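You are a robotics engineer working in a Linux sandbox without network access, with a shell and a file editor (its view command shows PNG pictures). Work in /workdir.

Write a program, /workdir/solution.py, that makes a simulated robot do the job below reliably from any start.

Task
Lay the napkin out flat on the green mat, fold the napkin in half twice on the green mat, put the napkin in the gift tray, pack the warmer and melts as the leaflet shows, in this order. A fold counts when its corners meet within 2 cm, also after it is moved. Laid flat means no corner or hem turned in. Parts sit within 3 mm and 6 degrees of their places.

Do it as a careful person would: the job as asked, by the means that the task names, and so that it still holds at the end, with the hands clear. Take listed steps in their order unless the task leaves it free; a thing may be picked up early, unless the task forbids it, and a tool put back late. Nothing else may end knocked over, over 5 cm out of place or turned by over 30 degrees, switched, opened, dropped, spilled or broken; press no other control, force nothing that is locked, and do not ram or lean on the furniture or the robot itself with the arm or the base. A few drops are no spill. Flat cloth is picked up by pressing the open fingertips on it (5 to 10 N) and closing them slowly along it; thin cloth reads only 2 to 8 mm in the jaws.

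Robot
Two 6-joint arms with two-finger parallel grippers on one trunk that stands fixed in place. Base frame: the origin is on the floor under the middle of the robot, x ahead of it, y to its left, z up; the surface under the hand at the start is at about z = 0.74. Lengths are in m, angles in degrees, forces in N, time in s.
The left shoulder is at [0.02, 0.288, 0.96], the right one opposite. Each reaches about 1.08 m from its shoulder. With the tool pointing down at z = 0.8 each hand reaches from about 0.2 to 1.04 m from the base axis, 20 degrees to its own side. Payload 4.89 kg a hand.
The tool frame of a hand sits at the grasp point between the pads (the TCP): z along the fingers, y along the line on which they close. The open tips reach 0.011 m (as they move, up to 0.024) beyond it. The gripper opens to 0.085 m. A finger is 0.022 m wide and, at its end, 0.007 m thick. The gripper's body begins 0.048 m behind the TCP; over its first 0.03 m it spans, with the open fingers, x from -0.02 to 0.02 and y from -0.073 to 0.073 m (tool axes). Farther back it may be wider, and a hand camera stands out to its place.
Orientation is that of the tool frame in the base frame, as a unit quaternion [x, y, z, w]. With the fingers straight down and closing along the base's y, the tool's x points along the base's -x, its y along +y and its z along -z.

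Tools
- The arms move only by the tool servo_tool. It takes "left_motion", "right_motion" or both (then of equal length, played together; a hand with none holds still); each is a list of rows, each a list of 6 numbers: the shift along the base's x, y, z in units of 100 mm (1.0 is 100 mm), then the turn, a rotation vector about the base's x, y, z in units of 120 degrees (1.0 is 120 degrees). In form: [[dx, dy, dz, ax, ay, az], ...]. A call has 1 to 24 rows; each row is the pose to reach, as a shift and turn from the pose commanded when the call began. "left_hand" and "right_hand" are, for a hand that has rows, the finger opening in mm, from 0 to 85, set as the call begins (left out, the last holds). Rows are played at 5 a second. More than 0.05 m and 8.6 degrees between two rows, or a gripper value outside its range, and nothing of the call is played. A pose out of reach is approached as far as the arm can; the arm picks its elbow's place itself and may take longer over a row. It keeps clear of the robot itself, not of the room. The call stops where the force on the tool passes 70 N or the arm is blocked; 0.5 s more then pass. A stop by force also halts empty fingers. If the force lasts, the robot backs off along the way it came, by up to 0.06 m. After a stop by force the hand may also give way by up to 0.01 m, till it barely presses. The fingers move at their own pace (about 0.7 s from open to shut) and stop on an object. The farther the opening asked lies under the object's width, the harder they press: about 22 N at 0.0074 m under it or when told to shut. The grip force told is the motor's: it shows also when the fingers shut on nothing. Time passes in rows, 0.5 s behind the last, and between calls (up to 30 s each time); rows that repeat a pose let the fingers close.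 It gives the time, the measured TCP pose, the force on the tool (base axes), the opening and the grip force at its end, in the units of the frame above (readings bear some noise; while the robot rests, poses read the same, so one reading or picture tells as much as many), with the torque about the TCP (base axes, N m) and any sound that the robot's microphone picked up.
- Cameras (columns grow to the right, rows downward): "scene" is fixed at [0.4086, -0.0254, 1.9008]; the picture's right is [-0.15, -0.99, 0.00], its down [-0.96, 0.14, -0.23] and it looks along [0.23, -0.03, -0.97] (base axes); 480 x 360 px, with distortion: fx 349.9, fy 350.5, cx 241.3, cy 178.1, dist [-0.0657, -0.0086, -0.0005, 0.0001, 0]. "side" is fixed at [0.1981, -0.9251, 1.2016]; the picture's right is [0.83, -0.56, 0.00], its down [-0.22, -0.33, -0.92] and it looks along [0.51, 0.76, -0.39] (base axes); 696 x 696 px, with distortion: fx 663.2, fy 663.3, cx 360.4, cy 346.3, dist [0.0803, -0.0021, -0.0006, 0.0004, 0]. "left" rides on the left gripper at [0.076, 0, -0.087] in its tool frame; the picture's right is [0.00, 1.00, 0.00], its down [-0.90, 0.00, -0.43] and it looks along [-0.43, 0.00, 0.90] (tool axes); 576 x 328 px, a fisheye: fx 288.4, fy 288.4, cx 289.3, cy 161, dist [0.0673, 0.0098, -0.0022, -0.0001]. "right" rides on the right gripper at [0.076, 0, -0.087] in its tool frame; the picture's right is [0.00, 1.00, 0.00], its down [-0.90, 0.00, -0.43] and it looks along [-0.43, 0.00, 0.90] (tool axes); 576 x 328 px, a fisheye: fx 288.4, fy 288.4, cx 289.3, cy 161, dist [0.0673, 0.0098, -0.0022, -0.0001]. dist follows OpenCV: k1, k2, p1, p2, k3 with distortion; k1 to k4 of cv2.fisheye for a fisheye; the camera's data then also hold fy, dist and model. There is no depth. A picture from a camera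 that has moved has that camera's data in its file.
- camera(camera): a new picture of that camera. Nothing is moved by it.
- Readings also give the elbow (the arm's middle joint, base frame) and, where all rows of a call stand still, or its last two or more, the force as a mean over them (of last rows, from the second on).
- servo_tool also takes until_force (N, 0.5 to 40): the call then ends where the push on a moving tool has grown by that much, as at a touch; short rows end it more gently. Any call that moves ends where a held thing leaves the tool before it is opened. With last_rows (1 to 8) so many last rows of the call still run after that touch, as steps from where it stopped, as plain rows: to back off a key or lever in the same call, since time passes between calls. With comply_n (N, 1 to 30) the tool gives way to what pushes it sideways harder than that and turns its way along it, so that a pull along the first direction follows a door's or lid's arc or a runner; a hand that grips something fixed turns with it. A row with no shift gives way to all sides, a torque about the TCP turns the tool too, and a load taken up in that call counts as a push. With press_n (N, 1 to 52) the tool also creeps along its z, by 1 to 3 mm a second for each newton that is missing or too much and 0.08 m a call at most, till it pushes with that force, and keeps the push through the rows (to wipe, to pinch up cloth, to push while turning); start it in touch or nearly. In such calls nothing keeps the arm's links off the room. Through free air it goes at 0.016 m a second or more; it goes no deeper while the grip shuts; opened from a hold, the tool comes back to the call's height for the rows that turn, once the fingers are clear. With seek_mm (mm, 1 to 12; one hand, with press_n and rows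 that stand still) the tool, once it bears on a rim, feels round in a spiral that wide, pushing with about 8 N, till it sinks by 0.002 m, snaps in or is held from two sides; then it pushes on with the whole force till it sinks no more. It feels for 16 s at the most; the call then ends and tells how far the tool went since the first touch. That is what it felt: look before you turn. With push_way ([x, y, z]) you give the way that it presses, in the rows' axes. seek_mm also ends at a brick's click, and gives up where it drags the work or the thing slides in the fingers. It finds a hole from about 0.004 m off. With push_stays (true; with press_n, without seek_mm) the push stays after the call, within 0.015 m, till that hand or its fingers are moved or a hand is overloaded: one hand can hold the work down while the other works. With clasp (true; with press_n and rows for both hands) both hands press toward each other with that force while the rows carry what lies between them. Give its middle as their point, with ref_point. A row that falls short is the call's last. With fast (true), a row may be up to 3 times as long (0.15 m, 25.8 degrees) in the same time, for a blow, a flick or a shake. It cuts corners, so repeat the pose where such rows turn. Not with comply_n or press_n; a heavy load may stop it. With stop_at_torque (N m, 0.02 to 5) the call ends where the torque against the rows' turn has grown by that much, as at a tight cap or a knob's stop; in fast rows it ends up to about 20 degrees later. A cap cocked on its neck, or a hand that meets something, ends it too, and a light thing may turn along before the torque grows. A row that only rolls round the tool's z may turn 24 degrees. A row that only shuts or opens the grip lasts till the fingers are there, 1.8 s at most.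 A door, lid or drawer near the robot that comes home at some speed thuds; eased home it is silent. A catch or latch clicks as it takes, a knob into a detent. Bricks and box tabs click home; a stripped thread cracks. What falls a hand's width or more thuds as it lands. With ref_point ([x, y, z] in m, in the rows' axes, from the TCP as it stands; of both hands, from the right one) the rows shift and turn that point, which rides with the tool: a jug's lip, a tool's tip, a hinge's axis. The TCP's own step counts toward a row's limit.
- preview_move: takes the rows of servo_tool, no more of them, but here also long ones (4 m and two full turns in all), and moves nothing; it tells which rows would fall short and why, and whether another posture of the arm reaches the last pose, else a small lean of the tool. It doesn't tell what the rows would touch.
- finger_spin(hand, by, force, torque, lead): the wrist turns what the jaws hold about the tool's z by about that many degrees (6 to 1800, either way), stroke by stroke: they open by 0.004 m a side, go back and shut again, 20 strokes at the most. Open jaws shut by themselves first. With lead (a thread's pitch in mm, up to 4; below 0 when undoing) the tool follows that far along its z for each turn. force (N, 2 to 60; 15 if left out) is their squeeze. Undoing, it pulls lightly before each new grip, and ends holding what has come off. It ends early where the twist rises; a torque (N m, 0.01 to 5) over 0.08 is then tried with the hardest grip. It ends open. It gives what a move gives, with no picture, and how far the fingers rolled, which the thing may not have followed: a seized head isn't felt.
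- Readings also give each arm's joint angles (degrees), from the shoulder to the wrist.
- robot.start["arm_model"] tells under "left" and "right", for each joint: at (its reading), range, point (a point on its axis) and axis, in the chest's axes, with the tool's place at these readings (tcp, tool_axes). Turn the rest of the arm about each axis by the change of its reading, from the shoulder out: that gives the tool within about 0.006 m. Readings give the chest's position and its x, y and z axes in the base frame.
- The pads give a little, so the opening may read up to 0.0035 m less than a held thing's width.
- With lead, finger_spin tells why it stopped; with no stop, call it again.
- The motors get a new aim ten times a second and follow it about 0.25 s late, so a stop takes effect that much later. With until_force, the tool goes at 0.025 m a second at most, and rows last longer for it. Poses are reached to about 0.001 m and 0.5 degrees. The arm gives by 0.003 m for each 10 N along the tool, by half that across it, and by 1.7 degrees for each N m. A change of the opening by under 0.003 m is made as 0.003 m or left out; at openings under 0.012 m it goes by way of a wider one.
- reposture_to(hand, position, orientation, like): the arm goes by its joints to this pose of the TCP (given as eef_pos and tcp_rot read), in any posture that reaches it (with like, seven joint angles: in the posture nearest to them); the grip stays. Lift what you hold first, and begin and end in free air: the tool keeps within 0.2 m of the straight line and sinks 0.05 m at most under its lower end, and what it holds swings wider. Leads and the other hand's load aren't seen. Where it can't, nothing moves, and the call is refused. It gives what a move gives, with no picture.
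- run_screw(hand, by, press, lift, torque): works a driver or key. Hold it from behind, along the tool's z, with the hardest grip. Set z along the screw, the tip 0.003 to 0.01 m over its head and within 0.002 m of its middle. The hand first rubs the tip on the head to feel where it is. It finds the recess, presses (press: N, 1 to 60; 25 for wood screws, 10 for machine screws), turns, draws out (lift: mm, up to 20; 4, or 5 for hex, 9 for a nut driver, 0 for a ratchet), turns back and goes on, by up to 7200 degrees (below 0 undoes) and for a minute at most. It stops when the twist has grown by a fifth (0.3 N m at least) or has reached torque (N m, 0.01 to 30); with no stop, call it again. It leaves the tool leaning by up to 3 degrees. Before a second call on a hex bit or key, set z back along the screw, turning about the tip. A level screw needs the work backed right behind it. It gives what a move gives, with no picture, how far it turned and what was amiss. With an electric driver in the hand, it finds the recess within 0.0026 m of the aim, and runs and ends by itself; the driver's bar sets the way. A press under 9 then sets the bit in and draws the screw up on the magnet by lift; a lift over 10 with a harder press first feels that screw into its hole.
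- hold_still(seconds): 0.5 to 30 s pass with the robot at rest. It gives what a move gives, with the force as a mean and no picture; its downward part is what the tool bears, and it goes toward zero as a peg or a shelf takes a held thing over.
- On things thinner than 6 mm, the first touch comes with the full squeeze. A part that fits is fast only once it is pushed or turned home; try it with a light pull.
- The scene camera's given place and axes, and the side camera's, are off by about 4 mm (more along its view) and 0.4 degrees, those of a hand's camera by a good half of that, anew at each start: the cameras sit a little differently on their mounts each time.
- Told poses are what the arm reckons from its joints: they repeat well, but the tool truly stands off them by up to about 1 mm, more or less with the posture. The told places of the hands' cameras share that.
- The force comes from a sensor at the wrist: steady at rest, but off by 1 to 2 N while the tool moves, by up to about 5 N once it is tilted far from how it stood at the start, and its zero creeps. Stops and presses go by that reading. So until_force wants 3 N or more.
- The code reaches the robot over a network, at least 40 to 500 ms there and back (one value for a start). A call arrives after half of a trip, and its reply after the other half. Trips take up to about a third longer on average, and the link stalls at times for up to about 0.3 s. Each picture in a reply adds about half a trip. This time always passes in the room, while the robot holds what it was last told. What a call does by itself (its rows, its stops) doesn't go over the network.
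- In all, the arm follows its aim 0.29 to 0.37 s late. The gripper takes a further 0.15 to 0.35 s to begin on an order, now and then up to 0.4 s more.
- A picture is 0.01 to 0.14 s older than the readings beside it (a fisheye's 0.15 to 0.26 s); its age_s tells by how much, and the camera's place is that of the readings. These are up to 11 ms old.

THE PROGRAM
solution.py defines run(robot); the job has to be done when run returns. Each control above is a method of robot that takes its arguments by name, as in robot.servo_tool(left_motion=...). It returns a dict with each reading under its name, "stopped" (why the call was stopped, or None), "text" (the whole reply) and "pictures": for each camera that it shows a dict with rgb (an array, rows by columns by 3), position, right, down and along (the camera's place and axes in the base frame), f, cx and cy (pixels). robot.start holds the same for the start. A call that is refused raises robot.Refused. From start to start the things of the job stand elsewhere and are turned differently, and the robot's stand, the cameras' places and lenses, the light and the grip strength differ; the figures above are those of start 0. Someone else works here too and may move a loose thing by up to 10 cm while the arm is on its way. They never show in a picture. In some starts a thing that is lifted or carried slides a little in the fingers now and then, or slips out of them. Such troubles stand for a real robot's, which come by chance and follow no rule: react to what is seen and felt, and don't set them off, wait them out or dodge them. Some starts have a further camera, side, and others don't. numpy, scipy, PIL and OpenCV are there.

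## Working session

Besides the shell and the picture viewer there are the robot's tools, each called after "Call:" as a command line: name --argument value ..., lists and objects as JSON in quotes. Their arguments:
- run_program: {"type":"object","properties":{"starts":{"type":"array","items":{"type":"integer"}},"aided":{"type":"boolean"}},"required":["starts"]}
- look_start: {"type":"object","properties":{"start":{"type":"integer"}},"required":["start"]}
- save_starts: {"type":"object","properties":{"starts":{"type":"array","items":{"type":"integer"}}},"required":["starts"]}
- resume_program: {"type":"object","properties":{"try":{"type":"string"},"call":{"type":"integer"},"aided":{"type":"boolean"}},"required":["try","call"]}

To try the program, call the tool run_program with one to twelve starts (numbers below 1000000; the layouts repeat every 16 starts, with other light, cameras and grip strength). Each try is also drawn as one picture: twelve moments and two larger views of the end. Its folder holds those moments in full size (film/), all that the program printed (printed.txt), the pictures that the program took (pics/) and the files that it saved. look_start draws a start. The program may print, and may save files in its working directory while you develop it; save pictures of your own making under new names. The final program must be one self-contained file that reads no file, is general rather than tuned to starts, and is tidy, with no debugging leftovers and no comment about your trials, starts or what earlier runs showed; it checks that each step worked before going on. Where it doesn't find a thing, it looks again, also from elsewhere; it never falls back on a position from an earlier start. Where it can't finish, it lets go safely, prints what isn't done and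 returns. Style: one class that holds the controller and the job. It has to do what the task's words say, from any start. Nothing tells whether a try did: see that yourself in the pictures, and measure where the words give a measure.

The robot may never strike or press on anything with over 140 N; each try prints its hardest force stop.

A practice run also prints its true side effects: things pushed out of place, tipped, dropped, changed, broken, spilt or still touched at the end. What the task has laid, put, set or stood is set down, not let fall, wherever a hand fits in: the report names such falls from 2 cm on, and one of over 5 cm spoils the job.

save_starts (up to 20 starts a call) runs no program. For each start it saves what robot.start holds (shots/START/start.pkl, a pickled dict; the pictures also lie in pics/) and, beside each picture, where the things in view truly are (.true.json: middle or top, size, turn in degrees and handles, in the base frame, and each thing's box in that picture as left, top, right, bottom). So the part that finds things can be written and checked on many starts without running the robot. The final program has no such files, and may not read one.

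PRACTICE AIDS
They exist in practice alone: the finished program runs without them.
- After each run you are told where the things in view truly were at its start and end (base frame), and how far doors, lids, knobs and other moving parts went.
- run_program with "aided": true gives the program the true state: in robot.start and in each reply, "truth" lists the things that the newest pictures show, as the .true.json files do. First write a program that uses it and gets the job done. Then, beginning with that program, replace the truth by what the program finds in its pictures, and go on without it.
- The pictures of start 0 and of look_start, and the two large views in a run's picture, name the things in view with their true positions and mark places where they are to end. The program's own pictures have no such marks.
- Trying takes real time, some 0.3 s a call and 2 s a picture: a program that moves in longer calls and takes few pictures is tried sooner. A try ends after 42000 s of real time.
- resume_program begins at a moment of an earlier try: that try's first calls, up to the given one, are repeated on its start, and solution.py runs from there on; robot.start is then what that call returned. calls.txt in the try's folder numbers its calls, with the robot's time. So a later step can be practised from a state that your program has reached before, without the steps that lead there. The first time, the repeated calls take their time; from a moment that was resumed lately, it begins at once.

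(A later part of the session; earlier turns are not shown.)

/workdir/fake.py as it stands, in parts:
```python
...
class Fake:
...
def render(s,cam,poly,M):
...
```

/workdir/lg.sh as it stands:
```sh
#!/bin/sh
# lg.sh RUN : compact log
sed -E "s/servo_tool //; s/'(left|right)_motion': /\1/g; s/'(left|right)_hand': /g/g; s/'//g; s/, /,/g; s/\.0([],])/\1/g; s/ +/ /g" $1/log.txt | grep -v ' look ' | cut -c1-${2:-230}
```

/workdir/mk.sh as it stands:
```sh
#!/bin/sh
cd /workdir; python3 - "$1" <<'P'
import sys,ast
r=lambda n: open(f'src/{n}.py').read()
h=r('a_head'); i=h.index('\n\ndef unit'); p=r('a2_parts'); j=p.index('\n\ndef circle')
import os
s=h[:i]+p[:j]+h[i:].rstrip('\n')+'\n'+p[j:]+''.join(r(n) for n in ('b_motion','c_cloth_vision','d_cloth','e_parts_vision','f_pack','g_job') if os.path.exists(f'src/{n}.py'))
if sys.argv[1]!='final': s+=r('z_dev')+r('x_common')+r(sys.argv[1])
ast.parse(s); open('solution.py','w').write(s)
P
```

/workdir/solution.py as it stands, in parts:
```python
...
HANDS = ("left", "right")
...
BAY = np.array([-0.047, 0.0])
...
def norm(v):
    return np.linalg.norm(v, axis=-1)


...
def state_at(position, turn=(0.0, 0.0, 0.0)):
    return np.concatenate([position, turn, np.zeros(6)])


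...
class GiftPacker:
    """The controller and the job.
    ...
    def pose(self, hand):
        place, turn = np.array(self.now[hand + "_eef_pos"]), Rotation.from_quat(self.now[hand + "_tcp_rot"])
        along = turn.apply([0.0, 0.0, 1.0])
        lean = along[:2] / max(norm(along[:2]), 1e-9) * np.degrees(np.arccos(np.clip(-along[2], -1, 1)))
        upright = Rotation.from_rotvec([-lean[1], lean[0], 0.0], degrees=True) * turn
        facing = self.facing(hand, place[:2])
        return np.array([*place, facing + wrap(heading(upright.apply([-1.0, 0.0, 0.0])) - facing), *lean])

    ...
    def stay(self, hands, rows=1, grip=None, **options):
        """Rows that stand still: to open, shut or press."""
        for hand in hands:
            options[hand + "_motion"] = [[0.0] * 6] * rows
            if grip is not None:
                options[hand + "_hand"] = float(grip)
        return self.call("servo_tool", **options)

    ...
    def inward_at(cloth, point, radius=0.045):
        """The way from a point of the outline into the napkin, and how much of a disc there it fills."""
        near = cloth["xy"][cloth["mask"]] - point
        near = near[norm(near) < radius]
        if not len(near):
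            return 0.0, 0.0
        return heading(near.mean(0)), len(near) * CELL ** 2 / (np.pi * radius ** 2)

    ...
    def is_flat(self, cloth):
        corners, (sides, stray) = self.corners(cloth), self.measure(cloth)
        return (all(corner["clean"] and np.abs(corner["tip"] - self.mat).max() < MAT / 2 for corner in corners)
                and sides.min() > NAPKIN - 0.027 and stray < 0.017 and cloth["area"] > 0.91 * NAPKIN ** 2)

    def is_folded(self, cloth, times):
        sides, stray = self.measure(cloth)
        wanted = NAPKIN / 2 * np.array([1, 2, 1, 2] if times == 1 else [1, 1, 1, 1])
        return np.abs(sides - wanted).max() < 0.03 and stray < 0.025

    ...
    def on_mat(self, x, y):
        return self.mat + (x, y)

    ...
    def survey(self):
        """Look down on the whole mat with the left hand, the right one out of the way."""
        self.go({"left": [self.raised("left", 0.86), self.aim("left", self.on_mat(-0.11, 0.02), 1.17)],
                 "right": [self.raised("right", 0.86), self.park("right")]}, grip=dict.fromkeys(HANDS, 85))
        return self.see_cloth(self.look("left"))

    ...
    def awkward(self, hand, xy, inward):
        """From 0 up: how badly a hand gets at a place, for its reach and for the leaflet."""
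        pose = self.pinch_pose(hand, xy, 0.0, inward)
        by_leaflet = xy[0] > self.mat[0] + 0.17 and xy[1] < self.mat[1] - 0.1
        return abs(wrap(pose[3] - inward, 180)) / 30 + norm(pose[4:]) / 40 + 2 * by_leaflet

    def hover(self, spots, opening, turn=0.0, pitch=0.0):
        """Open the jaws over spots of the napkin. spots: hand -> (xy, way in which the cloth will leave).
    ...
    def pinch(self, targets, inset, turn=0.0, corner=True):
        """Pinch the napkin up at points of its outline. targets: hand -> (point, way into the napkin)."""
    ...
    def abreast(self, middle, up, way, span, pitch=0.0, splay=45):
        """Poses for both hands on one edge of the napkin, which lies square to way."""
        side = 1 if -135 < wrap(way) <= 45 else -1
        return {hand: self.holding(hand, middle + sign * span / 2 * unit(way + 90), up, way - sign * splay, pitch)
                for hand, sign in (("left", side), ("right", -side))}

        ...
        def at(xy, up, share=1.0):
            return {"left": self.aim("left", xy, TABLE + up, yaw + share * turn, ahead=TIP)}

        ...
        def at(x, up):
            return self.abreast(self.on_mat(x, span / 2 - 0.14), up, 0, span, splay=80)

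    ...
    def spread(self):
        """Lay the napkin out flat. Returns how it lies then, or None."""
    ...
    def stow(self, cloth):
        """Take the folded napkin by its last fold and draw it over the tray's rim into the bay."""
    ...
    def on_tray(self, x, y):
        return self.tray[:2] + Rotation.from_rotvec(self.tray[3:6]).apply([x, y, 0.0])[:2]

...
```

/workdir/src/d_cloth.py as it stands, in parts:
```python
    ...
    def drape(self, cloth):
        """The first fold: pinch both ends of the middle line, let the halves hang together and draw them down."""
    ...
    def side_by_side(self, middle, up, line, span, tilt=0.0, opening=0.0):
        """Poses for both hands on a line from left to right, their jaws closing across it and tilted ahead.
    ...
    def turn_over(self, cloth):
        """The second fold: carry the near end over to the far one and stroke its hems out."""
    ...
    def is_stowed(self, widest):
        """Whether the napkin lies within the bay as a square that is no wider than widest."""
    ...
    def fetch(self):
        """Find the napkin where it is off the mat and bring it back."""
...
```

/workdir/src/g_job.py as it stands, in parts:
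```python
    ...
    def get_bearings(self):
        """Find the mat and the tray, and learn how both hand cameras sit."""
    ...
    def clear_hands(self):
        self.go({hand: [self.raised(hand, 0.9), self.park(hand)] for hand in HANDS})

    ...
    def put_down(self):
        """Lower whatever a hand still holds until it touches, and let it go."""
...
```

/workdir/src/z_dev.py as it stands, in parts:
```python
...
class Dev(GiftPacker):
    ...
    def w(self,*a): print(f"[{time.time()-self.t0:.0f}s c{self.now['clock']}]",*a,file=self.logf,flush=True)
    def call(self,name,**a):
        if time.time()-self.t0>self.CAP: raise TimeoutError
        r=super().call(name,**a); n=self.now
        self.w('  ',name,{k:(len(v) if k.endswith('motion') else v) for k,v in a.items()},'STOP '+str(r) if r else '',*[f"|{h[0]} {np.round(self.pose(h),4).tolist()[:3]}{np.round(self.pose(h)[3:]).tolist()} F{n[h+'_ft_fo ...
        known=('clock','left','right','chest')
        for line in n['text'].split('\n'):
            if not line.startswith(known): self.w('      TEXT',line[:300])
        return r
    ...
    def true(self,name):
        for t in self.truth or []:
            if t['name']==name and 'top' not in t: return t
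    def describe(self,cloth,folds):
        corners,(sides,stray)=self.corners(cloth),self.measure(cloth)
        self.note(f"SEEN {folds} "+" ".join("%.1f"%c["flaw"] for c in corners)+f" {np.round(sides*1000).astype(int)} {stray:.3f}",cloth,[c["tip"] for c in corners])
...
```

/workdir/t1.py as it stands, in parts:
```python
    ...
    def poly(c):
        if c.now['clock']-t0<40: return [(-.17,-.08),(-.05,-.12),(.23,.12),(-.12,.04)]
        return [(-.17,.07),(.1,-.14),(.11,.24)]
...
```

```bash
cd /workdir && cat >> src/z_dev.py <<'E'
def _go(self,paths,speed=0.24,grip=None,**o):
    r=GiftPacker.go(self,paths,speed,grip,**o)
    for h,p in paths.items():
        d=self.pose(h)-np.atleast_2d(p)[-1]
        if not r and (norm(d[:3])>0.004 or norm(d[3:])>2.5): self.w('SHORT',h,np.round(d,3).tolist())
    return r
Dev.go=_go
def start_no(): return int(os.getcwd().split('start')[-1].split('_')[0].split('/')[0]) if 'start' in os.getcwd() else 0
E
cat > src/run19.py <<'E'
def run(robot):
    c=Dev(robot); c.w(os.getcwd(),time.time())
    if not c.get_bearings(): print('no bearings'); return
    c.w('tray true',c.true('gift tray'))
    cloth=c.survey(); c.describe(cloth,None); H=0.085
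    c.twist={'left':-180,'right':0}
    go=lambda st: c.go({h:[s[h] for s in st] for h in HANDS},grip=dict.fromkeys(HANDS,40))
    c.hover({'left':(c.on_mat(0.14,0.0),180),'right':(c.on_mat(-0.17,0),0)})
    for h,i in (('left',180),('right',0)): c.twist[h]=i-c.pose(h)[3]
    goal=c.on_mat(-0.025,np.interp(c.mat[1],[0.15,0.25],[-0.1,-0.13])); at=lambda l,up: c.abreast(goal+(0,l),up,-90,0.3,splay=90)
    go([at(0.215,0.19)]); go([at(0.135,0.135),at(-0.045,H)]); c.survey()
    y=goal[1]-c.mat[1]+0.068
    for x,up,tilt in ((-0.175,H,3),(-0.03,0.11,0),(0.155,H,0),(-0.01,H,4),(0.08,0.2,0)):
        go([c.side_by_side(c.on_mat(x,y),up,-90,0.126,tilt,0.04)])
    for a,up in ((0.12,0.2),(-0.06,H)): go([c.side_by_side(c.on_tray(BAY+a,0),up,-90,0.126)])
    c.is_stowed(0.2)
    cloth=c.survey()
    tip=min(cloth["outline"][::4],key=lambda p:c.inward_at(cloth,p)[1]+0.1*c.awkward('left',p,c.inward_at(cloth,p)[0]))
    c.w('pinch',c.pinch({'left':(tip,c.inward_at(cloth,tip)[0])},0.027)); c.stay(['left'],grip=0); c.w(time.time())
E
./mk.sh run19 && cat > t5.py <<'E'
import sys,os,numpy as np,fake,geo,importlib.util,pickle
sp=importlib.util.spec_from_file_location('s','/workdir/solution.py'); S=importlib.util.module_from_spec(sp); sp.loader.exec_module(S)
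os.makedirs('/tmp/f',exist_ok=True)
M=np.array([.698,.098]); poly=[[-.167,.167],[-.167,-.167],[.167,-.167],[.167,.167]]
f=fake.Fake(0,lambda s,cam: fake.render(s,cam,poly,M)); os.chdir('/tmp/f')
o=f.servo_tool
def st(**a):
    n=o(**a)
    for h in S.HANDS:
        if h+'_hand' in a: n[h+'_grasp_force']=20*(a[h+'_hand']<1)
    return n
f.servo_tool=st
c=S.Dev(f); c.mat=M; c.tray=S.state_at([M[0]-.066,M[1]-.355,0])
cl=c.survey(); c.describe(cl,0); print(c.is_flat(cl),c.drape(cl))
poly[:]=[[-.19,.05],[-.19,-.115],[.145,-.115],[.145,.05]]
cl=c.survey(); print(c.is_folded(cl,1)); 
sc=c.see_cloth
import types
k=[0]
def note(text,*a,**kw):
    S.Dev.note(c,text,*a,**kw)
    if text.startswith('swept') and k[0]==0: k[0]=1; poly[0][0]=poly[1][0]=-.06
c.note=note
print(c.turn_over(cl))
poly[:]=[[-.022,.05],[-.022,-.115],[.145,-.115],[.145,.05]]
cl=c.survey(); print(c.is_folded(cl,2),c.stow(cl),c.is_stowed(.2),c.fetch()); print(c.spread(cl)); c.put_down(); c.clear_hands()
E
python3 t5.py && ./lg.sh /tmp/f 170 | sed -n '12,52p'
```

```text
True True
True
True
True True False True
False
[0s c15] {left1,right1} |l [0.828,0.213,0.953][-0,0,-0] F[0,0,0] w0.002 g20 |r [0.518,0.213,0.953][0,0,0] F[0,0,0] w0.002 g20
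[0s c15] N3 hang 0.31000000000000005 TRUE open 0.22 top 0.798 [[-127,0,4],[-82,-125,1],[-72,-80,58],[84,-99,1]]
[0s c18.1] {left12,right12} |l [0.828,-0.002,0.774][-0,0,-0] F[0,0,0] w0.002 g20 |r [0.518,-0.002,0.774][0,0,0] F[0,0,0] w0.002 g20
[0s c19] {left1,g24,right1,g24.0} |l [0.828,-0.002,0.774][-0,0,-0] F[0,0,0] w0.024 g0 |r [0.518,-0.002,0.774][0,0,0] F[0,0,0] w0.024 g0
[0s c21.1] {left7,right7} |l [0.828,-0.047,0.853][0,0,-0] F[0,0,0] w0.024 g0 |r [0.518,-0.047,0.853][0,0,0] F[0,0,0] w0.024 g0
[0s c24] {left11,g85,right11,g85.0} |l [0.588,0.118,1.17][0,0,-0] F[0,0,0] w0.085 g0 |r [0.528,-0.342,1][0,0,0] F[0,0,0] w0.085 g0
[0s c27.3] {left13,g44,right13,g44.0} |l [0.5213,0.1285,0.8138][-90,3,-0] F[0,0,0] w0.044 g0 |r [0.5213,0.0025,0.8138][90,3,0] F[0,0,0] w0.044 g0
[1s c27.3] N4 ends [[-189.5,47],[-189.5,-112],[-189.5,50],[-189.5,-115]] TRUE open 0.22 top 0.798 [[-127,0,4],[-82,-125,1],[-72,-80,58],[84,-99,1]]
[1s c28.6] {left3,right3} |l [0.5213,0.1305,0.7668][-90,3,0] F[0,0,0] w0.044 g0 |r [0.5213,0.0005,0.7668][90,3,-0] F[0,0,0] w0.044 g0
[1s c29.9] {press_n: 5,left3,right3} |l [0.5213,0.1305,0.7668][-90,3,0] F[0,0,5] w0.044 g0 |r [0.5213,0.0005,0.7668][90,3,-0] F[0,0,5] w0.044 g0
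[1s c30.8] {left1,right1,g0,g0,press_n: 5} |l [0.5413,0.1305,0.7668][-90,3,0] F[0,0,5] w0.002 g20 |r [0.5413,0.0005,0.7668][90,3,-0] F[0,0,5] w0.002 g20
[1s c30.8] N5 swept 0.002 0.002 TRUE open 0.22 top 0.798 [[-127,0,4],[-82,-125,1],[-72,-80,58],[84,-99,1]]
[1s c32.7] {left6,right6} |l [0.6325,0.1305,0.8645][-90,-0,-0] F[0,0,0] w0.002 g20 |r [0.6325,0.0005,0.8645][90,0,0] F[0,0,0] w0.002 g20
[1s c32.7] N6 lifted area 0.0238 TRUE open 0.22 top 0.798 [[-127,0,4],[-82,-125,1],[-72,-80,58],[84,-99,1]]
[1s c34.6] {left6,right6} |l [0.7532,0.1297,0.8395][-89,-0,-0] F[0,0,0] w0.002 g20 |r [0.7544,-0.0003,0.8395][91,0,0] F[0,0,0] w0.002 g20
[1s c34.6] N7 ends [[142,50],[143.5,-113.5],[143.3,50.2],[143.7,-114.8]] TRUE open 0.22 top 0.798 [[-127,0,4],[-82,-125,1],[-72,-80,58],[84,-99,1]]
[1s c35.9] {left3,right3} |l [0.7863,0.1306,0.7995][-90,-0,-0] F[0,0,0] w0.002 g20 |r [0.7867,0.0006,0.7995][90,0,0] F[0,0,0] w0.002 g20
[1s c35.9] N8 ends [[143.3,50.2],[143.7,-114.8],[143.4,50.1],[143.6,-114.9]] TRUE open 0.22 top 0.798 [[-127,0,4],[-82,-125,1],[-72,-80,58],[84,-99,1]]
[1s c37.2] {left3,right3} |l [0.8045,0.1305,0.7725][-90,-0,-0] F[0,0,0] w0.002 g20 |r [0.8046,0.0005,0.7725][90,0,0] F[0,0,0] w0.002 g20
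[1s c38.1] {left1,g40,right1,g40.0} |l [0.8045,0.1305,0.7725][-90,-0,-0] F[0,0,0] w0.04 g0 |r [0.8046,0.0005,0.7725][90,0,0] F[0,0,0] w0.04 g0
[1s c38.1] N9 opened TRUE open 0.22 top 0.798 [[-127,0,4],[-82,-125,1],[-72,-80,58],[84,-99,1]]
[1s c40.2] {left7,right7} |l [0.8504,0.1386,0.7689][-90,-0,-0] F[0,0,0] w0.04 g0 |r [0.8506,-0.0074,0.7689][90,0,0] F[0,0,0] w0.04 g0
[1s c41.5] {press_n: 3,left3,right3} |l [0.8504,0.1386,0.7689][-90,-0,-0] F[0,0,3] w0.04 g0 |r [0.8506,-0.0074,0.7689][90,0,0] F[0,0,3] w0.04 g0
[1s c41.5] N10 stroked TRUE open 0.22 top 0.798 [[-127,0,4],[-82,-125,1],[-72,-80,58],[84,-99,1]]
[1s c43] {left4,right4} |l [0.8504,0.1386,0.8129][-90,-0,-0] F[0,0,0] w0.04 g0 |r [0.8506,-0.0074,0.8129][90,0,0] F[0,0,0] w0.04 g0
[1s c46.5] {left14,g85,right14,g85.0} |l [0.588,0.118,1.17][0,0,-0] F[0,0,0] w0.085 g0 |r [0.528,-0.342,1][-0,0,-0] F[0,0,0] w0.085 g0
[1s c49.8] {left13,g42,right13,g42.0} |l [0.6866,0.1286,0.8145][-89,4,0] F[0,0,0] w0.042 g0 |r [0.6878,0.0026,0.8145][91,4,0] F[0,0,0] w0.042 g0
[1s c49.8] N11 ends [[-23,47],[-21.5,-112],[-21.7,49.8],[-21.3,-115.2]] TRUE open 0.22 top 0.798 [[-127,0,4],[-82,-125,1],[-72,-80,58],[84,-99,1]]
[1s c51.1] {left3,right3} |l [0.6877,0.1303,0.7675][-90,4,0] F[0,0,0] w0.042 g0 |r [0.6881,0.0003,0.7675][90,4,0] F[0,0,0] w0.042 g0
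[1s c52.4] {press_n: 5,left3,right3} |l [0.6877,0.1303,0.7675][-90,4,0] F[0,0,5] w0.042 g0 |r [0.6881,0.0003,0.7675][90,4,0] F[0,0,5] w0.042 g0
[1s c53.3] {left1,right1,g0,g0,press_n: 5} |l [0.7067,0.1303,0.7675][-90,4,0] F[0,0,5] w0.002 g20 |r [0.7071,0.0003,0.7675][90,4,0] F[0,0,5] w0.002 g20
[1s c53.3] N12 swept 0.002 0.002 TRUE open 0.22 top 0.798 [[-127,0,4],[-82,-125,1],[-72,-80,58],[84,-99,1]]
[1s c57.8] {left19,right19} |l [0.7038,-0.1908,0.9654][-90,3,-3] F[0,0,0] w0.002 g20 |r [0.705,-0.322,0.9645][90,0,-0] F[0,0,0] w0.002 g20
[1s c57.8] N13 hang TRUE open 0.22 top 0.798 [[-127,0,4],[-82,-125,1],[-72,-80,58],[84,-99,1]]
[1s c60.9] {left12,right12} |l [0.525,-0.192,0.7915][-90,0,-0] F[0,0,0] w0.002 g20 |r [0.525,-0.322,0.7915][90,0,-0] F[0,0,0] w0.002 g20
[1s c61.8] {left1,g36,right1,g36.0} |l [0.525,-0.192,0.7915][-90,0,-0] F[0,0,0] w0.036 g0 |r [0.525,-0.322,0.7915][90,0,-0] F[0,0,0] w0.036 g0
[1s c62.9] {left2,right2} |l [0.525,-0.192,0.85][-90,0,-0] F[0,0,0] w0.036 g0 |r [0.525,-0.322,0.85][90,0,-0] F[0,0,0] w0.036 g0
[1s c66.4] {left14,right14,g85.0} |l [0.578,0.368,1][-0,0,0] F[0,0,0] w0.036 g0 |r [0.565,-0.257,0.98][0,-0,-0] F[0,0,0] w0.085 g0
[1s c67.3] {right1} |r [0.565,-0.257,0.98][0,-0,-0] F[0,0,0] w0.085 g0
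[2s c67.3] N14 stowed: not seen TRUE open 0.22 top 0.798 [[-127,0,4],[-82,-125,1],[-72,-80,58],[84,-99,1]]
[2s c68.2] {left1} |l [0.578,0.368,1][0,0,0] F[0,0,0] w0.036 g0
```

Call:
run_program --starts '[5,4,1]' --aided true

```text
start 5: the program ran to its end; ended at 98 s after 55 calls; force stops 0; side effects: gift napkin is still touched; picture: runs/031_start5/film.png
truly, at the start (base frame, m): napkin middle [0.742, 0.257, 0.763], its own corners [[0.656, 0.305, 0.742], [0.71, 0.211, 0.741], [0.683, 0.242, 0.76], [0.885, 0.238, 0.741]], 21% lying open; green mat top [0.798, 0.248, 0.74], turned -90.0 degrees; gift tray top [0.685, -0.107, 0.758], turned -90.0 degrees; beeswax tealight middle [0.638, -0.277, 0.764], turned -90.0 degrees; melt warmer middle [0.804, -0.285, 0.781], turned 76.0 degrees; warmer dish middle [0.87, -0.397, 0.762], turned -110.0 degrees; pink wax melt middle [0.728, -0.265, 0.762], turned -11.0 degrees; green wax melt middle [0.657, -0.376, 0.762], turned -68.0 degrees; orange wax melt middle [0.888, -0.315, 0.762], turned -149.0 degrees; purple wax melt middle [0.716, -0.315, 0.762], turned -23.0 degrees; red wax melt middle [0.624, -0.474, 0.756], turned 122.0 degrees; gift board middle [0.736, -0.222, 0.746], turned -90.0 degrees; gift tray middle [0.732, -0.107, 0.765], turned -90.0 degrees
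truly, at the end (base frame, m): napkin middle [0.748, 0.262, 0.76], its own corners [[0.653, 0.307, 0.743], [0.711, 0.213, 0.741], [0.69, 0.241, 0.763], [0.878, 0.25, 0.741]], 21% lying open; green mat top [0.798, 0.248, 0.74], turned -90.0 degrees; gift tray top [0.685, -0.107, 0.758], turned -90.0 degrees; beeswax tealight middle [0.638, -0.277, 0.764], turned -90.0 degrees; melt warmer middle [0.804, -0.285, 0.781], turned 76.0 degrees; warmer dish middle [0.87, -0.397, 0.762], turned -110.0 degrees; pink wax melt middle [0.728, -0.265, 0.762], turned -11.0 degrees; green wax melt middle [0.657, -0.376, 0.762], turned -68.0 degrees; orange wax melt middle [0.888, -0.315, 0.762], turned -149.0 degrees; purple wax melt middle [0.716, -0.315, 0.762], turned -23.0 degrees; red wax melt middle [0.624, -0.474, 0.756], turned 122.0 degrees; gift board middle [0.736, -0.222, 0.746], turned -90.0 degrees; gift tray middle [0.732, -0.107, 0.765], turned -90.0 degrees

start 4: the program ran to its end; ended at 120 s after 56 calls; force stops 0; side effects: gift napkin is still touched; picture: runs/031_start4/film.png
truly, at the start (base frame, m): napkin middle [0.788, 0.305, 0.762], its own corners [[0.717, 0.354, 0.748], [0.738, 0.261, 0.741], [0.724, 0.298, 0.748], [0.841, 0.342, 0.781]], 18% lying open; green mat top [0.748, 0.298, 0.74], turned -90.0 degrees; gift tray top [0.635, -0.057, 0.758], turned -90.0 degrees; beeswax tealight middle [0.588, -0.227, 0.764], turned -90.0 degrees; melt warmer middle [0.811, -0.226, 0.781], turned -159.0 degrees; warmer dish middle [0.769, -0.347, 0.762], turned -90.0 degrees; pink wax melt middle [0.679, -0.362, 0.762], turned -90.0 degrees; green wax melt middle [0.737, -0.232, 0.762], turned 13.0 degrees; orange wax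 melt middle [0.651, -0.298, 0.762], turned 160.0 degrees; purple wax melt middle [0.702, -0.305, 0.762], turned -172.0 degrees; red wax melt middle [0.532, -0.409, 0.762], turned 41.0 degrees; gift board middle [0.686, -0.172, 0.746], turned -90.0 degrees; gift tray middle [0.682, -0.057, 0.765], turned -90.0 degrees; gift leaflet middle [1.041, -0.185, 0.873], turned -74.0 degrees; blue t-shirt middle [0.877, -0.547, 0.775], its own corners (two of the hem, then the upper outer ends) [[0.796, -0.542, 0.742], [0.872, -0.524, 0.741], [0.893, -0.645, 0.741], [0.816, -0.474, 0.743]], the middle of its top edge [0.969, -0.6, 0.742], 17% lying open
truly, at the end (base frame, m): napkin middle [0.788, 0.308, 0.757], its own corners [[0.711, 0.352, 0.757], [0.738, 0.262, 0.741], [0.724, 0.3, 0.748], [0.852, 0.333, 0.742]], 18% lying open; green mat top [0.748, 0.298, 0.74], turned -90.0 degrees; gift tray top [0.635, -0.057, 0.758], turned -90.0 degrees; beeswax tealight middle [0.588, -0.227, 0.764], turned -90.0 degrees; melt warmer middle [0.811, -0.226, 0.781], turned -159.0 degrees; warmer dish middle [0.769, -0.347, 0.762], turned -90.0 degrees; pink wax melt middle [0.679, -0.362, 0.762], turned -90.0 degrees; green wax melt middle [0.737, -0.232, 0.762], turned 13.0 degrees; orange wax melt middle [0.651, -0.298, 0.762], turned 160.0 degrees; purple wax melt middle [0.702, -0.305, 0.762], turned -172.0 degrees; red wax melt middle [0.532, -0.409, 0.762], turned 41.0 degrees; gift board middle [0.686, -0.172, 0.746], turned -90.0 degrees; gift tray middle [0.682, -0.057, 0.765], turned -90.0 degrees

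start 1: the program ran to its end; ended at 91 s after 54 calls; force stops 0; side effects: gift napkin is still touched; picture: runs/031_start1/film.png
truly, at the start (base frame, m): napkin middle [0.806, 0.08, 0.762], its own corners [[0.712, 0.128, 0.741], [0.775, 0.023, 0.741], [0.767, 0.044, 0.778], [0.95, 0.137, 0.741]], 23% lying open; green mat top [0.798, 0.148, 0.74], turned -90.0 degrees; gift tray top [0.685, -0.207, 0.758], turned -90.0 degrees; beeswax tealight middle [0.638, -0.377, 0.764], turned -90.0 degrees; melt warmer middle [0.819, -0.397, 0.781], turned -90.0 degrees; warmer dish middle [0.833, -0.477, 0.762], turned -19.0 degrees; pink wax melt middle [0.881, -0.359, 0.762], turned -55.0 degrees; green wax melt middle [0.729, -0.372, 0.762], turned -90.0 degrees; orange wax melt middle [0.659, -0.512, 0.762], turned -90.0 degrees; purple wax melt middle [0.691, -0.423, 0.762], turned -19.0 degrees; red wax melt middle [0.569, -0.381, 0.762], turned 104.0 degrees; gift tray middle [0.732, -0.207, 0.765], turned -90.0 degrees; gift board middle [0.736, -0.322, 0.746], turned -90.0 degrees; gift leaflet middle [1.047, -0.301, 0.873], turned -86.0 degrees
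truly, at the end (base frame, m): napkin middle [0.804, 0.082, 0.757], its own corners [[0.727, 0.124, 0.74], [0.774, 0.024, 0.741], [0.765, 0.049, 0.774], [0.949, 0.138, 0.741]], 23% lying open; green mat top [0.798, 0.148, 0.74], turned -90.0 degrees; gift tray top [0.685, -0.207, 0.758], turned -90.0 degrees; beeswax tealight middle [0.638, -0.377, 0.764], turned -90.0 degrees; melt warmer middle [0.819, -0.397, 0.781], turned -90.0 degrees; warmer dish middle [0.833, -0.477, 0.762], turned -19.0 degrees; pink wax melt middle [0.881, -0.359, 0.762], turned -55.0 degrees; green wax melt middle [0.729, -0.372, 0.762], turned -90.0 degrees; orange wax melt middle [0.659, -0.512, 0.762], turned -90.0 degrees; purple wax melt middle [0.691, -0.423, 0.762], turned -19.0 degrees; red wax melt middle [0.569, -0.381, 0.762], turned 104.0 degrees; gift board middle [0.736, -0.322, 0.746], turned -90.0 degrees; gift tray middle [0.732, -0.207, 0.765], turned -90.0 degrees
```

Call:
run_program --starts '[3,12]' --aided true

```text
start 3: the program ran to its end; ended at 92 s after 55 calls; force stops 0; side effects: gift napkin is still touched; picture: runs/032_start3/film.png
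truly, at the start (base frame, m): napkin middle [0.622, 0.118, 0.765], its own corners [[0.561, 0.192, 0.753], [0.588, 0.094, 0.741], [0.559, 0.118, 0.771], [0.707, 0.107, 0.779]], 17% lying open; green mat top [0.648, 0.098, 0.74], turned -90.0 degrees; gift tray top [0.535, -0.257, 0.758], turned -90.0 degrees; beeswax tealight middle [0.502, -0.446, 0.764], turned -140.0 degrees; melt warmer middle [0.709, -0.466, 0.781], turned 17.0 degrees; warmer dish middle [0.624, -0.527, 0.762], turned -170.0 degrees; pink wax melt middle [0.557, -0.549, 0.762], turned -90.0 degrees; green wax melt middle [0.639, -0.448, 0.762], turned -47.0 degrees; orange wax melt middle [0.536, -0.502, 0.762], turned 97.0 degrees; purple wax melt middle [0.575, -0.406, 0.762], turned 141.0 degrees; red wax melt middle [0.449, -0.53, 0.762], turned -137.0 degrees; gift board middle [0.586, -0.372, 0.746], turned -90.0 degrees; gift tray middle [0.582, -0.257, 0.765], turned -90.0 degrees; gift leaflet middle [0.937, -0.357, 0.873], turned -78.0 degrees
truly, at the end (base frame, m): napkin middle [0.621, 0.118, 0.759], its own corners [[0.557, 0.201, 0.742], [0.58, 0.091, 0.741], [0.559, 0.119, 0.762], [0.708, 0.104, 0.776]], 17% lying open; green mat top [0.648, 0.098, 0.74], turned -90.0 degrees; gift tray top [0.535, -0.257, 0.758], turned -90.0 degrees; beeswax tealight middle [0.502, -0.446, 0.764], turned -140.0 degrees; melt warmer middle [0.709, -0.466, 0.781], turned 17.0 degrees; warmer dish middle [0.624, -0.527, 0.762], turned -170.0 degrees; pink wax melt middle [0.557, -0.549, 0.762], turned -90.0 degrees; green wax melt middle [0.639, -0.448, 0.762], turned -47.0 degrees; orange wax melt middle [0.536, -0.502, 0.762], turned 97.0 degrees; purple wax melt middle [0.575, -0.406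, 0.762], turned 141.0 degrees; red wax melt middle [0.449, -0.53, 0.762], turned -137.0 degrees; gift board middle [0.586, -0.372, 0.746], turned -90.0 degrees; gift tray middle [0.582, -0.257, 0.765], turned -90.0 degrees

start 12: the program ran to its end; ended at 91 s after 55 calls; force stops 0; side effects: gift napkin is still touched; picture: runs/032_start12/film.png
truly, at the start (base frame, m): napkin middle [0.615, 0.292, 0.763], its own corners [[0.543, 0.35, 0.743], [0.581, 0.238, 0.741], [0.591, 0.274, 0.801], [0.759, 0.303, 0.741]], 23% lying open; green mat top [0.598, 0.248, 0.74], turned -90.0 degrees; gift tray top [0.485, -0.107, 0.758], turned -90.0 degrees; beeswax tealight middle [0.69, -0.369, 0.764], turned 170.0 degrees; melt warmer middle [0.619, -0.297, 0.781], turned -90.0 degrees; warmer dish middle [0.619, -0.397, 0.762], turned -90.0 degrees; pink wax melt middle [0.468, -0.327, 0.762], turned 128.0 degrees; green wax melt middle [0.448, -0.381, 0.762], turned -81.0 degrees; orange wax melt middle [0.531, -0.4, 0.762], turned -59.0 degrees; purple wax melt middle [0.523, -0.324, 0.762], turned 85.0 degrees; red wax melt middle [0.398, -0.4, 0.762], turned -180.0 degrees; gift tray middle [0.532, -0.107, 0.765], turned -90.0 degrees; gift board middle [0.536, -0.222, 0.746], turned -90.0 degrees; gift leaflet middle [0.88, -0.136, 0.873], turned -99.0 degrees
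truly, at the end (base frame, m): napkin middle [0.618, 0.292, 0.761], its own corners [[0.542, 0.351, 0.745], [0.581, 0.238, 0.741], [0.596, 0.274, 0.801], [0.759, 0.291, 0.744]], 22% lying open; green mat top [0.598, 0.248, 0.74], turned -90.0 degrees; gift tray top [0.485, -0.107, 0.758], turned -90.0 degrees; beeswax tealight middle [0.69, -0.369, 0.764], turned 170.0 degrees; melt warmer middle [0.619, -0.297, 0.781], turned -90.0 degrees; warmer dish middle [0.619, -0.397, 0.762], turned -90.0 degrees; pink wax melt middle [0.468, -0.327, 0.762], turned 128.0 degrees; green wax melt middle [0.448, -0.381, 0.762], turned -81.0 degrees; orange wax melt middle [0.531, -0.4, 0.762], turned -59.0 degrees; purple wax melt middle [0.523, -0.324, 0.762], turned 85.0 degrees; red wax melt middle [0.398, -0.4, 0.762], turned -180.0 degrees; gift board middle [0.536, -0.222, 0.746], turned -90.0 degrees; gift tray middle [0.532, -0.107, 0.765], turned -90.0 degrees; gift leaflet middle [0.88, -0.136, 0.873], turned -99.0 degrees
```

```bash
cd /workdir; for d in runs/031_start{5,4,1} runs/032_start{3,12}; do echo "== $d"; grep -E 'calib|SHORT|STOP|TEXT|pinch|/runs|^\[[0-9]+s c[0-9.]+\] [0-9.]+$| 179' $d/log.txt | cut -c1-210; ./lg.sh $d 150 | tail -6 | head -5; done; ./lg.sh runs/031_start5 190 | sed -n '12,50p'
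```

```text
== runs/031_start5
[0s c0.0] /workdir/runs/031_start5 1798727922.983538
[81s c22.2] calib right [732.5, -106.5, 0.0, 0.0, 0.0, 1.6, -0.6, 0.3, -3.9, -1.1, 0.6, 2.7] 0.9506463975971596
[125s c43.2] calib left [731.1, -106.8, 0.0, 0.0, 0.0, 0.9, -0.1, 0.8, 0.7, -3.5, -1.8, 3.6] 0.9359048573168302
[144s c52.0] SHORT right [0.001, -0.004, -0.004, -0.114, -0.339, -0.531]
[294s c97.1] pinch True
[302s c98.0] 1798728225.231038
[232s c90.5] {press_n: 6,left3} |l [0.8604,0.2598,0.7643][-161,0,1] F[0.1,-0.4,4.2] w0.0384 g0.5
[285s c96.2] {press_n: 6,left1,g0.0} |l [0.8608,0.2607,0.7657][-161,0,0] F[0.3,0.2,6] w0.0032 g7.1
[294s c97.1] {left1,g0.0} |l [0.8608,0.2607,0.7657][-161,0,0] F[0.4,0.5,6] w0.0032 g6.7
[294s c97.1] pinch True
[302s c98] {left1,g0.0} |l [0.8608,0.2607,0.7657][-161,0,0] F[0.3,0.2,6] w0.0032 g6.9
== runs/031_start4
[0s c0.0] /workdir/runs/031_start4 1798727923.5083892
[89s c26.9] calib right [680.6, -56.5, 0.0, 0.0, 0.0, 3.0, -0.7, 4.3, 2.9, 2.1, -0.7, -0.6] 0.9381915343117977
[143s c53.5] calib left [681.5, -57.4, 0.0, 0.0, 0.0, 5.4, 0.6, -2.2, -2.6, 5.5, -3.9, 13.2] 0.9115590652683951
[381s c118.7] pinch True
[398s c120.0] 1798728321.3689733
[291s c111.3] {press_n: 6,left3} |l [0.8529,0.3209,0.7661][-124,0,0] F[-0.9,-0.3,6] w0.0384 g0.7
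[364s c117.4] {press_n: 6,left1,g0.0} |l [0.8527,0.3212,0.7685][-124,0,0] F[-1.2,-0.2,5.8] w0.0037 g7.4
[381s c118.7] {left1,g0.0} |l [0.8527,0.3212,0.7685][-124,0,0] F[-1.3,-0.1,6] w0.0037 g7.1
[381s c118.7] pinch True
[398s c120] {left1,g0.0} |l [0.8527,0.3212,0.7685][-124,0,0] F[-1.2,0,5.9] w0.0037 g7.4
== runs/031_start1
[0s c0.0] /workdir/runs/031_start1 1798727923.9250333
[78s c21.0] calib right [731.3, -208.0, 0.0, 0.0, 0.0, 2.4, -2.2, 2.5, 1.2, 3.8, -3.6, 8.7] 0.8987707230203889
[126s c44.5] calib left [731.9, -207.5, 0.0, 0.0, 0.0, -0.1, 0.6, 0.3, 1.8, 4.5, -4.0, -1.0] 0.9196677019291939
[262s c89.7] pinch True
[276s c90.7] 1798728200.1432788
[223s c85.8] {left4} |l [0.7371,0.1331,0.7679][-29,0,-0] F[0.4,-0.1,0.7] w0.0382 g0.1
[233s c87.1] {press_n: 6,left3} |l [0.7376,0.1325,0.7645][-29,0,-1] F[-0.9,0.1,7.2] w0.0386 g0.7
[262s c89.7] {press_n: 6,left1,g0.0} |l [0.7379,0.1322,0.7663][-29,0,-0] F[0.4,1,5.3] w0.0031 g25.8
[262s c89.7] pinch True
[276s c90.7] {left1,g0.0} |l [0.7379,0.1322,0.7663][-29,0,-0] F[0.3,1.3,5.3] w0.0031 g25.5
== runs/032_start3
[0s c0.0] /workdir/runs/032_start3 1798728417.3883963
[53s c21.9] calib right [581.9, -256.0, 0.0, 0.0, 0.0, -4.2, -2.1, 1.5, -0.3, -0.4, -0.4, -1.3] 0.9354428282540653
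[104s c44.1] calib left [581.2, -256.8, 0.0, 0.0, 0.0, 3.5, 3.0, -1.0, 2.8, 1.0, -5.9, 5.6] 0.909520428683991
[304s c90.7] pinch True
[320s c91.7] 1798728737.128273
[241s c86.7] {press_n: 6,left3} |l [0.5793,0.1666,0.7667][-63,0,-0] F[-0.9,0.4,3.3] w0.0377 g0.4
[262s c88.1] {press_n: 6,left3} |l [0.5792,0.1663,0.7659][-63,0,-0] F[-0.9,0.2,4.8] w0.0377 g0.5
[304s c90.7] {press_n: 6,left1,g0.0} |l [0.579,0.1662,0.7681][-63,0,-0] F[-2,0.4,5.7] w0.002 g34.5
[304s c90.7] pinch True
[320s c91.7] {left1,g0.0} |l [0.579,0.1662,0.7681][-63,0,-0] F[-1.8,0.1,5.9] w0.002 g35.2
== runs/032_start12
[0s c0.0] /workdir/runs/032_start12 1798728415.9111552
[53s c22.6] calib right [531.3, -106.3, 0.0, 0.0, 0.0, -3.0, -0.0, 1.7, -1.0, 4.9, 0.5, -1.7] 0.8983290418119728
[100s c43.3] calib left [532.7, -107.0, 0.0, 0.0, 0.0, 5.6, -0.2, 1.9, 1.0, 0.4, 5.4, 4.4] 0.9148833229712209
[317s c90.2] pinch True
[328s c91.1] 1798728743.4986084
[225s c83.7] {press_n: 6,left3} |l [0.7455,0.2687,0.7643][-4,1,-0] F[-1.7,-0.1,7.2] w0.0382 g0.9
[304s c89.4] {press_n: 6,left1,g0.0} |l [0.7462,0.269,0.7659][-4,1,0] F[0.3,-1.3,5.2] w0.0025 g10.4
[317s c90.2] {left1,g0.0} |l [0.7462,0.269,0.7659][-4,1,0] F[0,-1.5,5.4] w0.0025 g10.1
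[317s c90.2] pinch True
[328s c91.1] {left1,g0.0} |l [0.7462,0.269,0.7659][-4,1,0] F[0.1,-1.4,5.3] w0.0025 g10.0
[80s c22.2] {right1} |r [0.8324,-0.1071,0.8702][85,0,-0] F[0.1,0,-0.6] w0.0851 g0.1
[81s c22.2] calib right [732.5,-106.5,0,0,0,1.6,-0.6,0.3,-3.9,-1.1,0.6,2.7] 0.9506463975971596
[88s c26] {right14} |r [0.5958,-0.374,0.9996][0,0,0] F[0.3,0.4,-0.4] w0.0851 g0.1
[94s c29.7] {left15} |l [0.7624,-0.1062,1.0299][0,5,-3] F[-0.3,0.5,0.3] w0.0851 g0.1
[96s c30.6] {left1} |l [0.7625,-0.1063,1.03][0,5,-3] F[-0.2,0.6,-0.1] w0.0851 g0.1
[103s c34] {left13,g85.0} |l [0.8324,-0.1258,0.87][-85,10,-7] F[-0.3,-0.1,0.5] w0.0851 g0.1
[105s c34.9] {left1} |l [0.8324,-0.1257,0.8701][-85,10,-7] F[-0.3,0,0.5] w0.0851 g0.1
[112s c38.2] {left12,g85.0} |l [0.8177,-0.1068,0.8504][0,5,-3] F[0.2,0.2,0.2] w0.0851 g0.1
[114s c39.1] {left1} |l [0.8175,-0.1068,0.8502][0,5,-3] F[0.1,0,0.2] w0.0851 g0.0
[121s c42.3] {left12,g85.0} |l [0.833,-0.1063,0.8699][85,8,-6] F[-0.8,0.3,-0.4] w0.0851 g0.0
[123s c43.2] {left1} |l [0.833,-0.1063,0.8699][85,8,-6] F[-0.7,0.2,-0.5] w0.0851 g0.0
[125s c43.2] calib left [731.1,-106.8,0,0,0,0.9,-0.1,0.8,0.7,-3.5,-1.8,3.6] 0.9359048573168302
[125s c43.2] tray true {name: gift tray,centre: [0.732,-0.107,0.765],size: [0.222,0.317,0.026],yaw: -90,tilt: 0,foot_top_z: [0.752,0.778]}
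[131s c46.6] {left12,g85,right12,g85.0} |l [0.6855,0.2662,1.1699][0,-0,-0] F[0.6,0,0.3] w0.0851 g0.1 |r [0.626,-0.1935,1][-0,-0,-0] F[0.4,-0.5,-0.3] w0.0851 g0.1
[133s c46.6] N1 SEEN None 3.2 5.0 1.8 1.7 [102 120 184 202] 0.032 area 0.0230 TRUE open 0.21 top 0.806 [[-140,59,2],[-86,-35,1],[-113,-4,20],[89,-8,1]]
[139s c49.7] {left11,g38,right11,g38.0} |l [0.935,0.2463,0.8391][0,2,0] F[0.1,0,0.7] w0.0384 g0.1 |r [0.6255,0.2459,0.8378][0,-0,-0] F[0.3,-0.2,-0.3] w0.0381 g0.1
[144s c52] {left4,g40,right4,g40.0} |l [0.9211,0.3318,0.9512][0,0,-0] F[1,0.2,0.4] w0.0413 g0.1 |r [0.6185,0.3236,0.9481][0,8,11] F[0,-0.1,-0.3] w0.0408 g0.1
[144s c52] SHORT right [0.001,-0.004,-0.004,-0.114,-0.339,-0.531]
[153s c55] {left7,g40,right7,g40.0} |l [0.9191,0.0737,0.8491][0,5,-2] F[0.1,0.4,0.6] w0.0413 g0.0 |r [0.6207,0.0727,0.8477][0,0,-0] F[0.4,0.5,-0.2] w0.0408 g0.1
[160s c58] {left11,g85,right11,g85.0} |l [0.686,0.2659,1.1706][0,0,-0] F[-0.2,0.1,0.2] w0.0851 g0.1 |r [0.6262,-0.194,1.0004][0,0,0] F[0.2,0.5,-0.4] w0.0848 g0.2
[170s c61.5] {left13,g40,right13,g40.0} |l [0.6201,0.2481,0.8491][-90,3,0] F[0.2,0,0.7] w0.04 g0.0 |r [0.6195,0.1221,0.8489][90,3,-0] F[0.4,-0.2,0.1] w0.0403 g0.1
[173s c63.4] {left5,g40,right5,g40.0} |l [0.7652,0.2483,0.8725][-90,0,0] F[0.1,-0.4,-0.3] w0.04 g0.0 |r [0.7666,0.122,0.8726][90,-0,0] F[-0.1,0.4,-0.5] w0.0403 g0.1
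[178s c65.4] {left6,g40,right6,g40.0} |l [0.9505,0.2488,0.849][-90,2,-0] F[0.2,0.3,-0.1] w0.04 g0.1 |r [0.9398,0.1147,0.8608][90,31,18] F[-0.1,0,0.4] w0.0403 g0.0
[183s c68.2] {left6,g40,right6,g40.0} |l [0.7847,0.2469,0.8493][-90,4,0] F[-0.1,-0.1,0.6] w0.04 g0.0 |r [0.7836,0.1223,0.8497][90,4,0] F[1,0,-0.1] w0.0403 g0.1
[186s c70.1] {left5,g40,right5,g40.0} |l [0.8762,0.2482,0.9625][-90,0,-0] F[0.4,-0.2,0.2] w0.04 g0.2 |r [0.869,0.1179,0.9718][90,19,12] F[0,-0.2,-0.5] w0.0403 g0.0
[191s c72.5] {left8,g40,right8,g40.0} |l [0.803,-0.044,0.9649][-90,2,-1] F[0.4,0.6,0.1] w0.04 g0.0 |r [0.8039,-0.1697,0.9652][90,-0,-0] F[0.3,0.6,-0.3] w0.0403 g0.1
[194s c74.4] {left6,g40,right6,g40.0} |l [0.6246,-0.0431,0.8504][-90,0,-0] F[0.4,0.6,0.3] w0.04 g0.1 |r [0.6243,-0.1699,0.8495][90,0,-0] F[0.6,0.1,-0.1] w0.0403 g0.1
[200s c78] {left14,right14,g85.0} |l [0.6758,0.5165,0.9996][-0,-0,-0] F[-0.3,-0.3,-0.2] w0.04 g0.1 |r [0.6641,-0.1059,0.9794][0,0,-0] F[-0.1,-0.1,-0.1] w0.0851 g0.1
[202s c78.8] {right1} |r [0.6641,-0.1062,0.9794][0,0,-0] F[0,-0.3,-0.3] w0.0851 g0.1
[204s c78.8] N2 stowed: not seen TRUE open 0.21 top 0.806 [[-140,59,2],[-86,-35,1],[-113,-4,20],[89,-8,1]]
[209s c82.2] {left8,g85,right8,g85.0} |l [0.6864,0.2668,1.1698][0,-0,0] F[0.5,0.2,0.3] w0.0851 g0.1 |r [0.6259,-0.194,1.0003][-0,0,0] F[0.7,0.3,-0.2] w0.0851 g0.1
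[219s c87.5] {left22,g38.0} |l [0.8671,0.26,0.8378][-161,-0,-0] F[0.1,0.2,0.3] w0.0381 g0.1
[226s c89.2] {left4} |l [0.86,0.26,0.7687][-161,-0,0] F[0.5,0.2,0.8] w0.0384 g0.1
[232s c90.5] {press_n: 6,left3} |l [0.8604,0.2598,0.7643][-161,0,1] F[0.1,-0.4,4.2] w0.0384 g0.5
[285s c96.2] {press_n: 6,left1,g0.0} |l [0.8608,0.2607,0.7657][-161,0,0] F[0.3,0.2,6] w0.0032 g7.1
[294s c97.1] {left1,g0.0} |l [0.8608,0.2607,0.7657][-161,0,0] F[0.4,0.5,6] w0.0032 g6.7
[294s c97.1] pinch True
[302s c98] {left1,g0.0} |l [0.8608,0.2607,0.7657][-161,0,0] F[0.3,0.2,6] w0.0032 g6.9
[302s c98] 1798728225.231038
```

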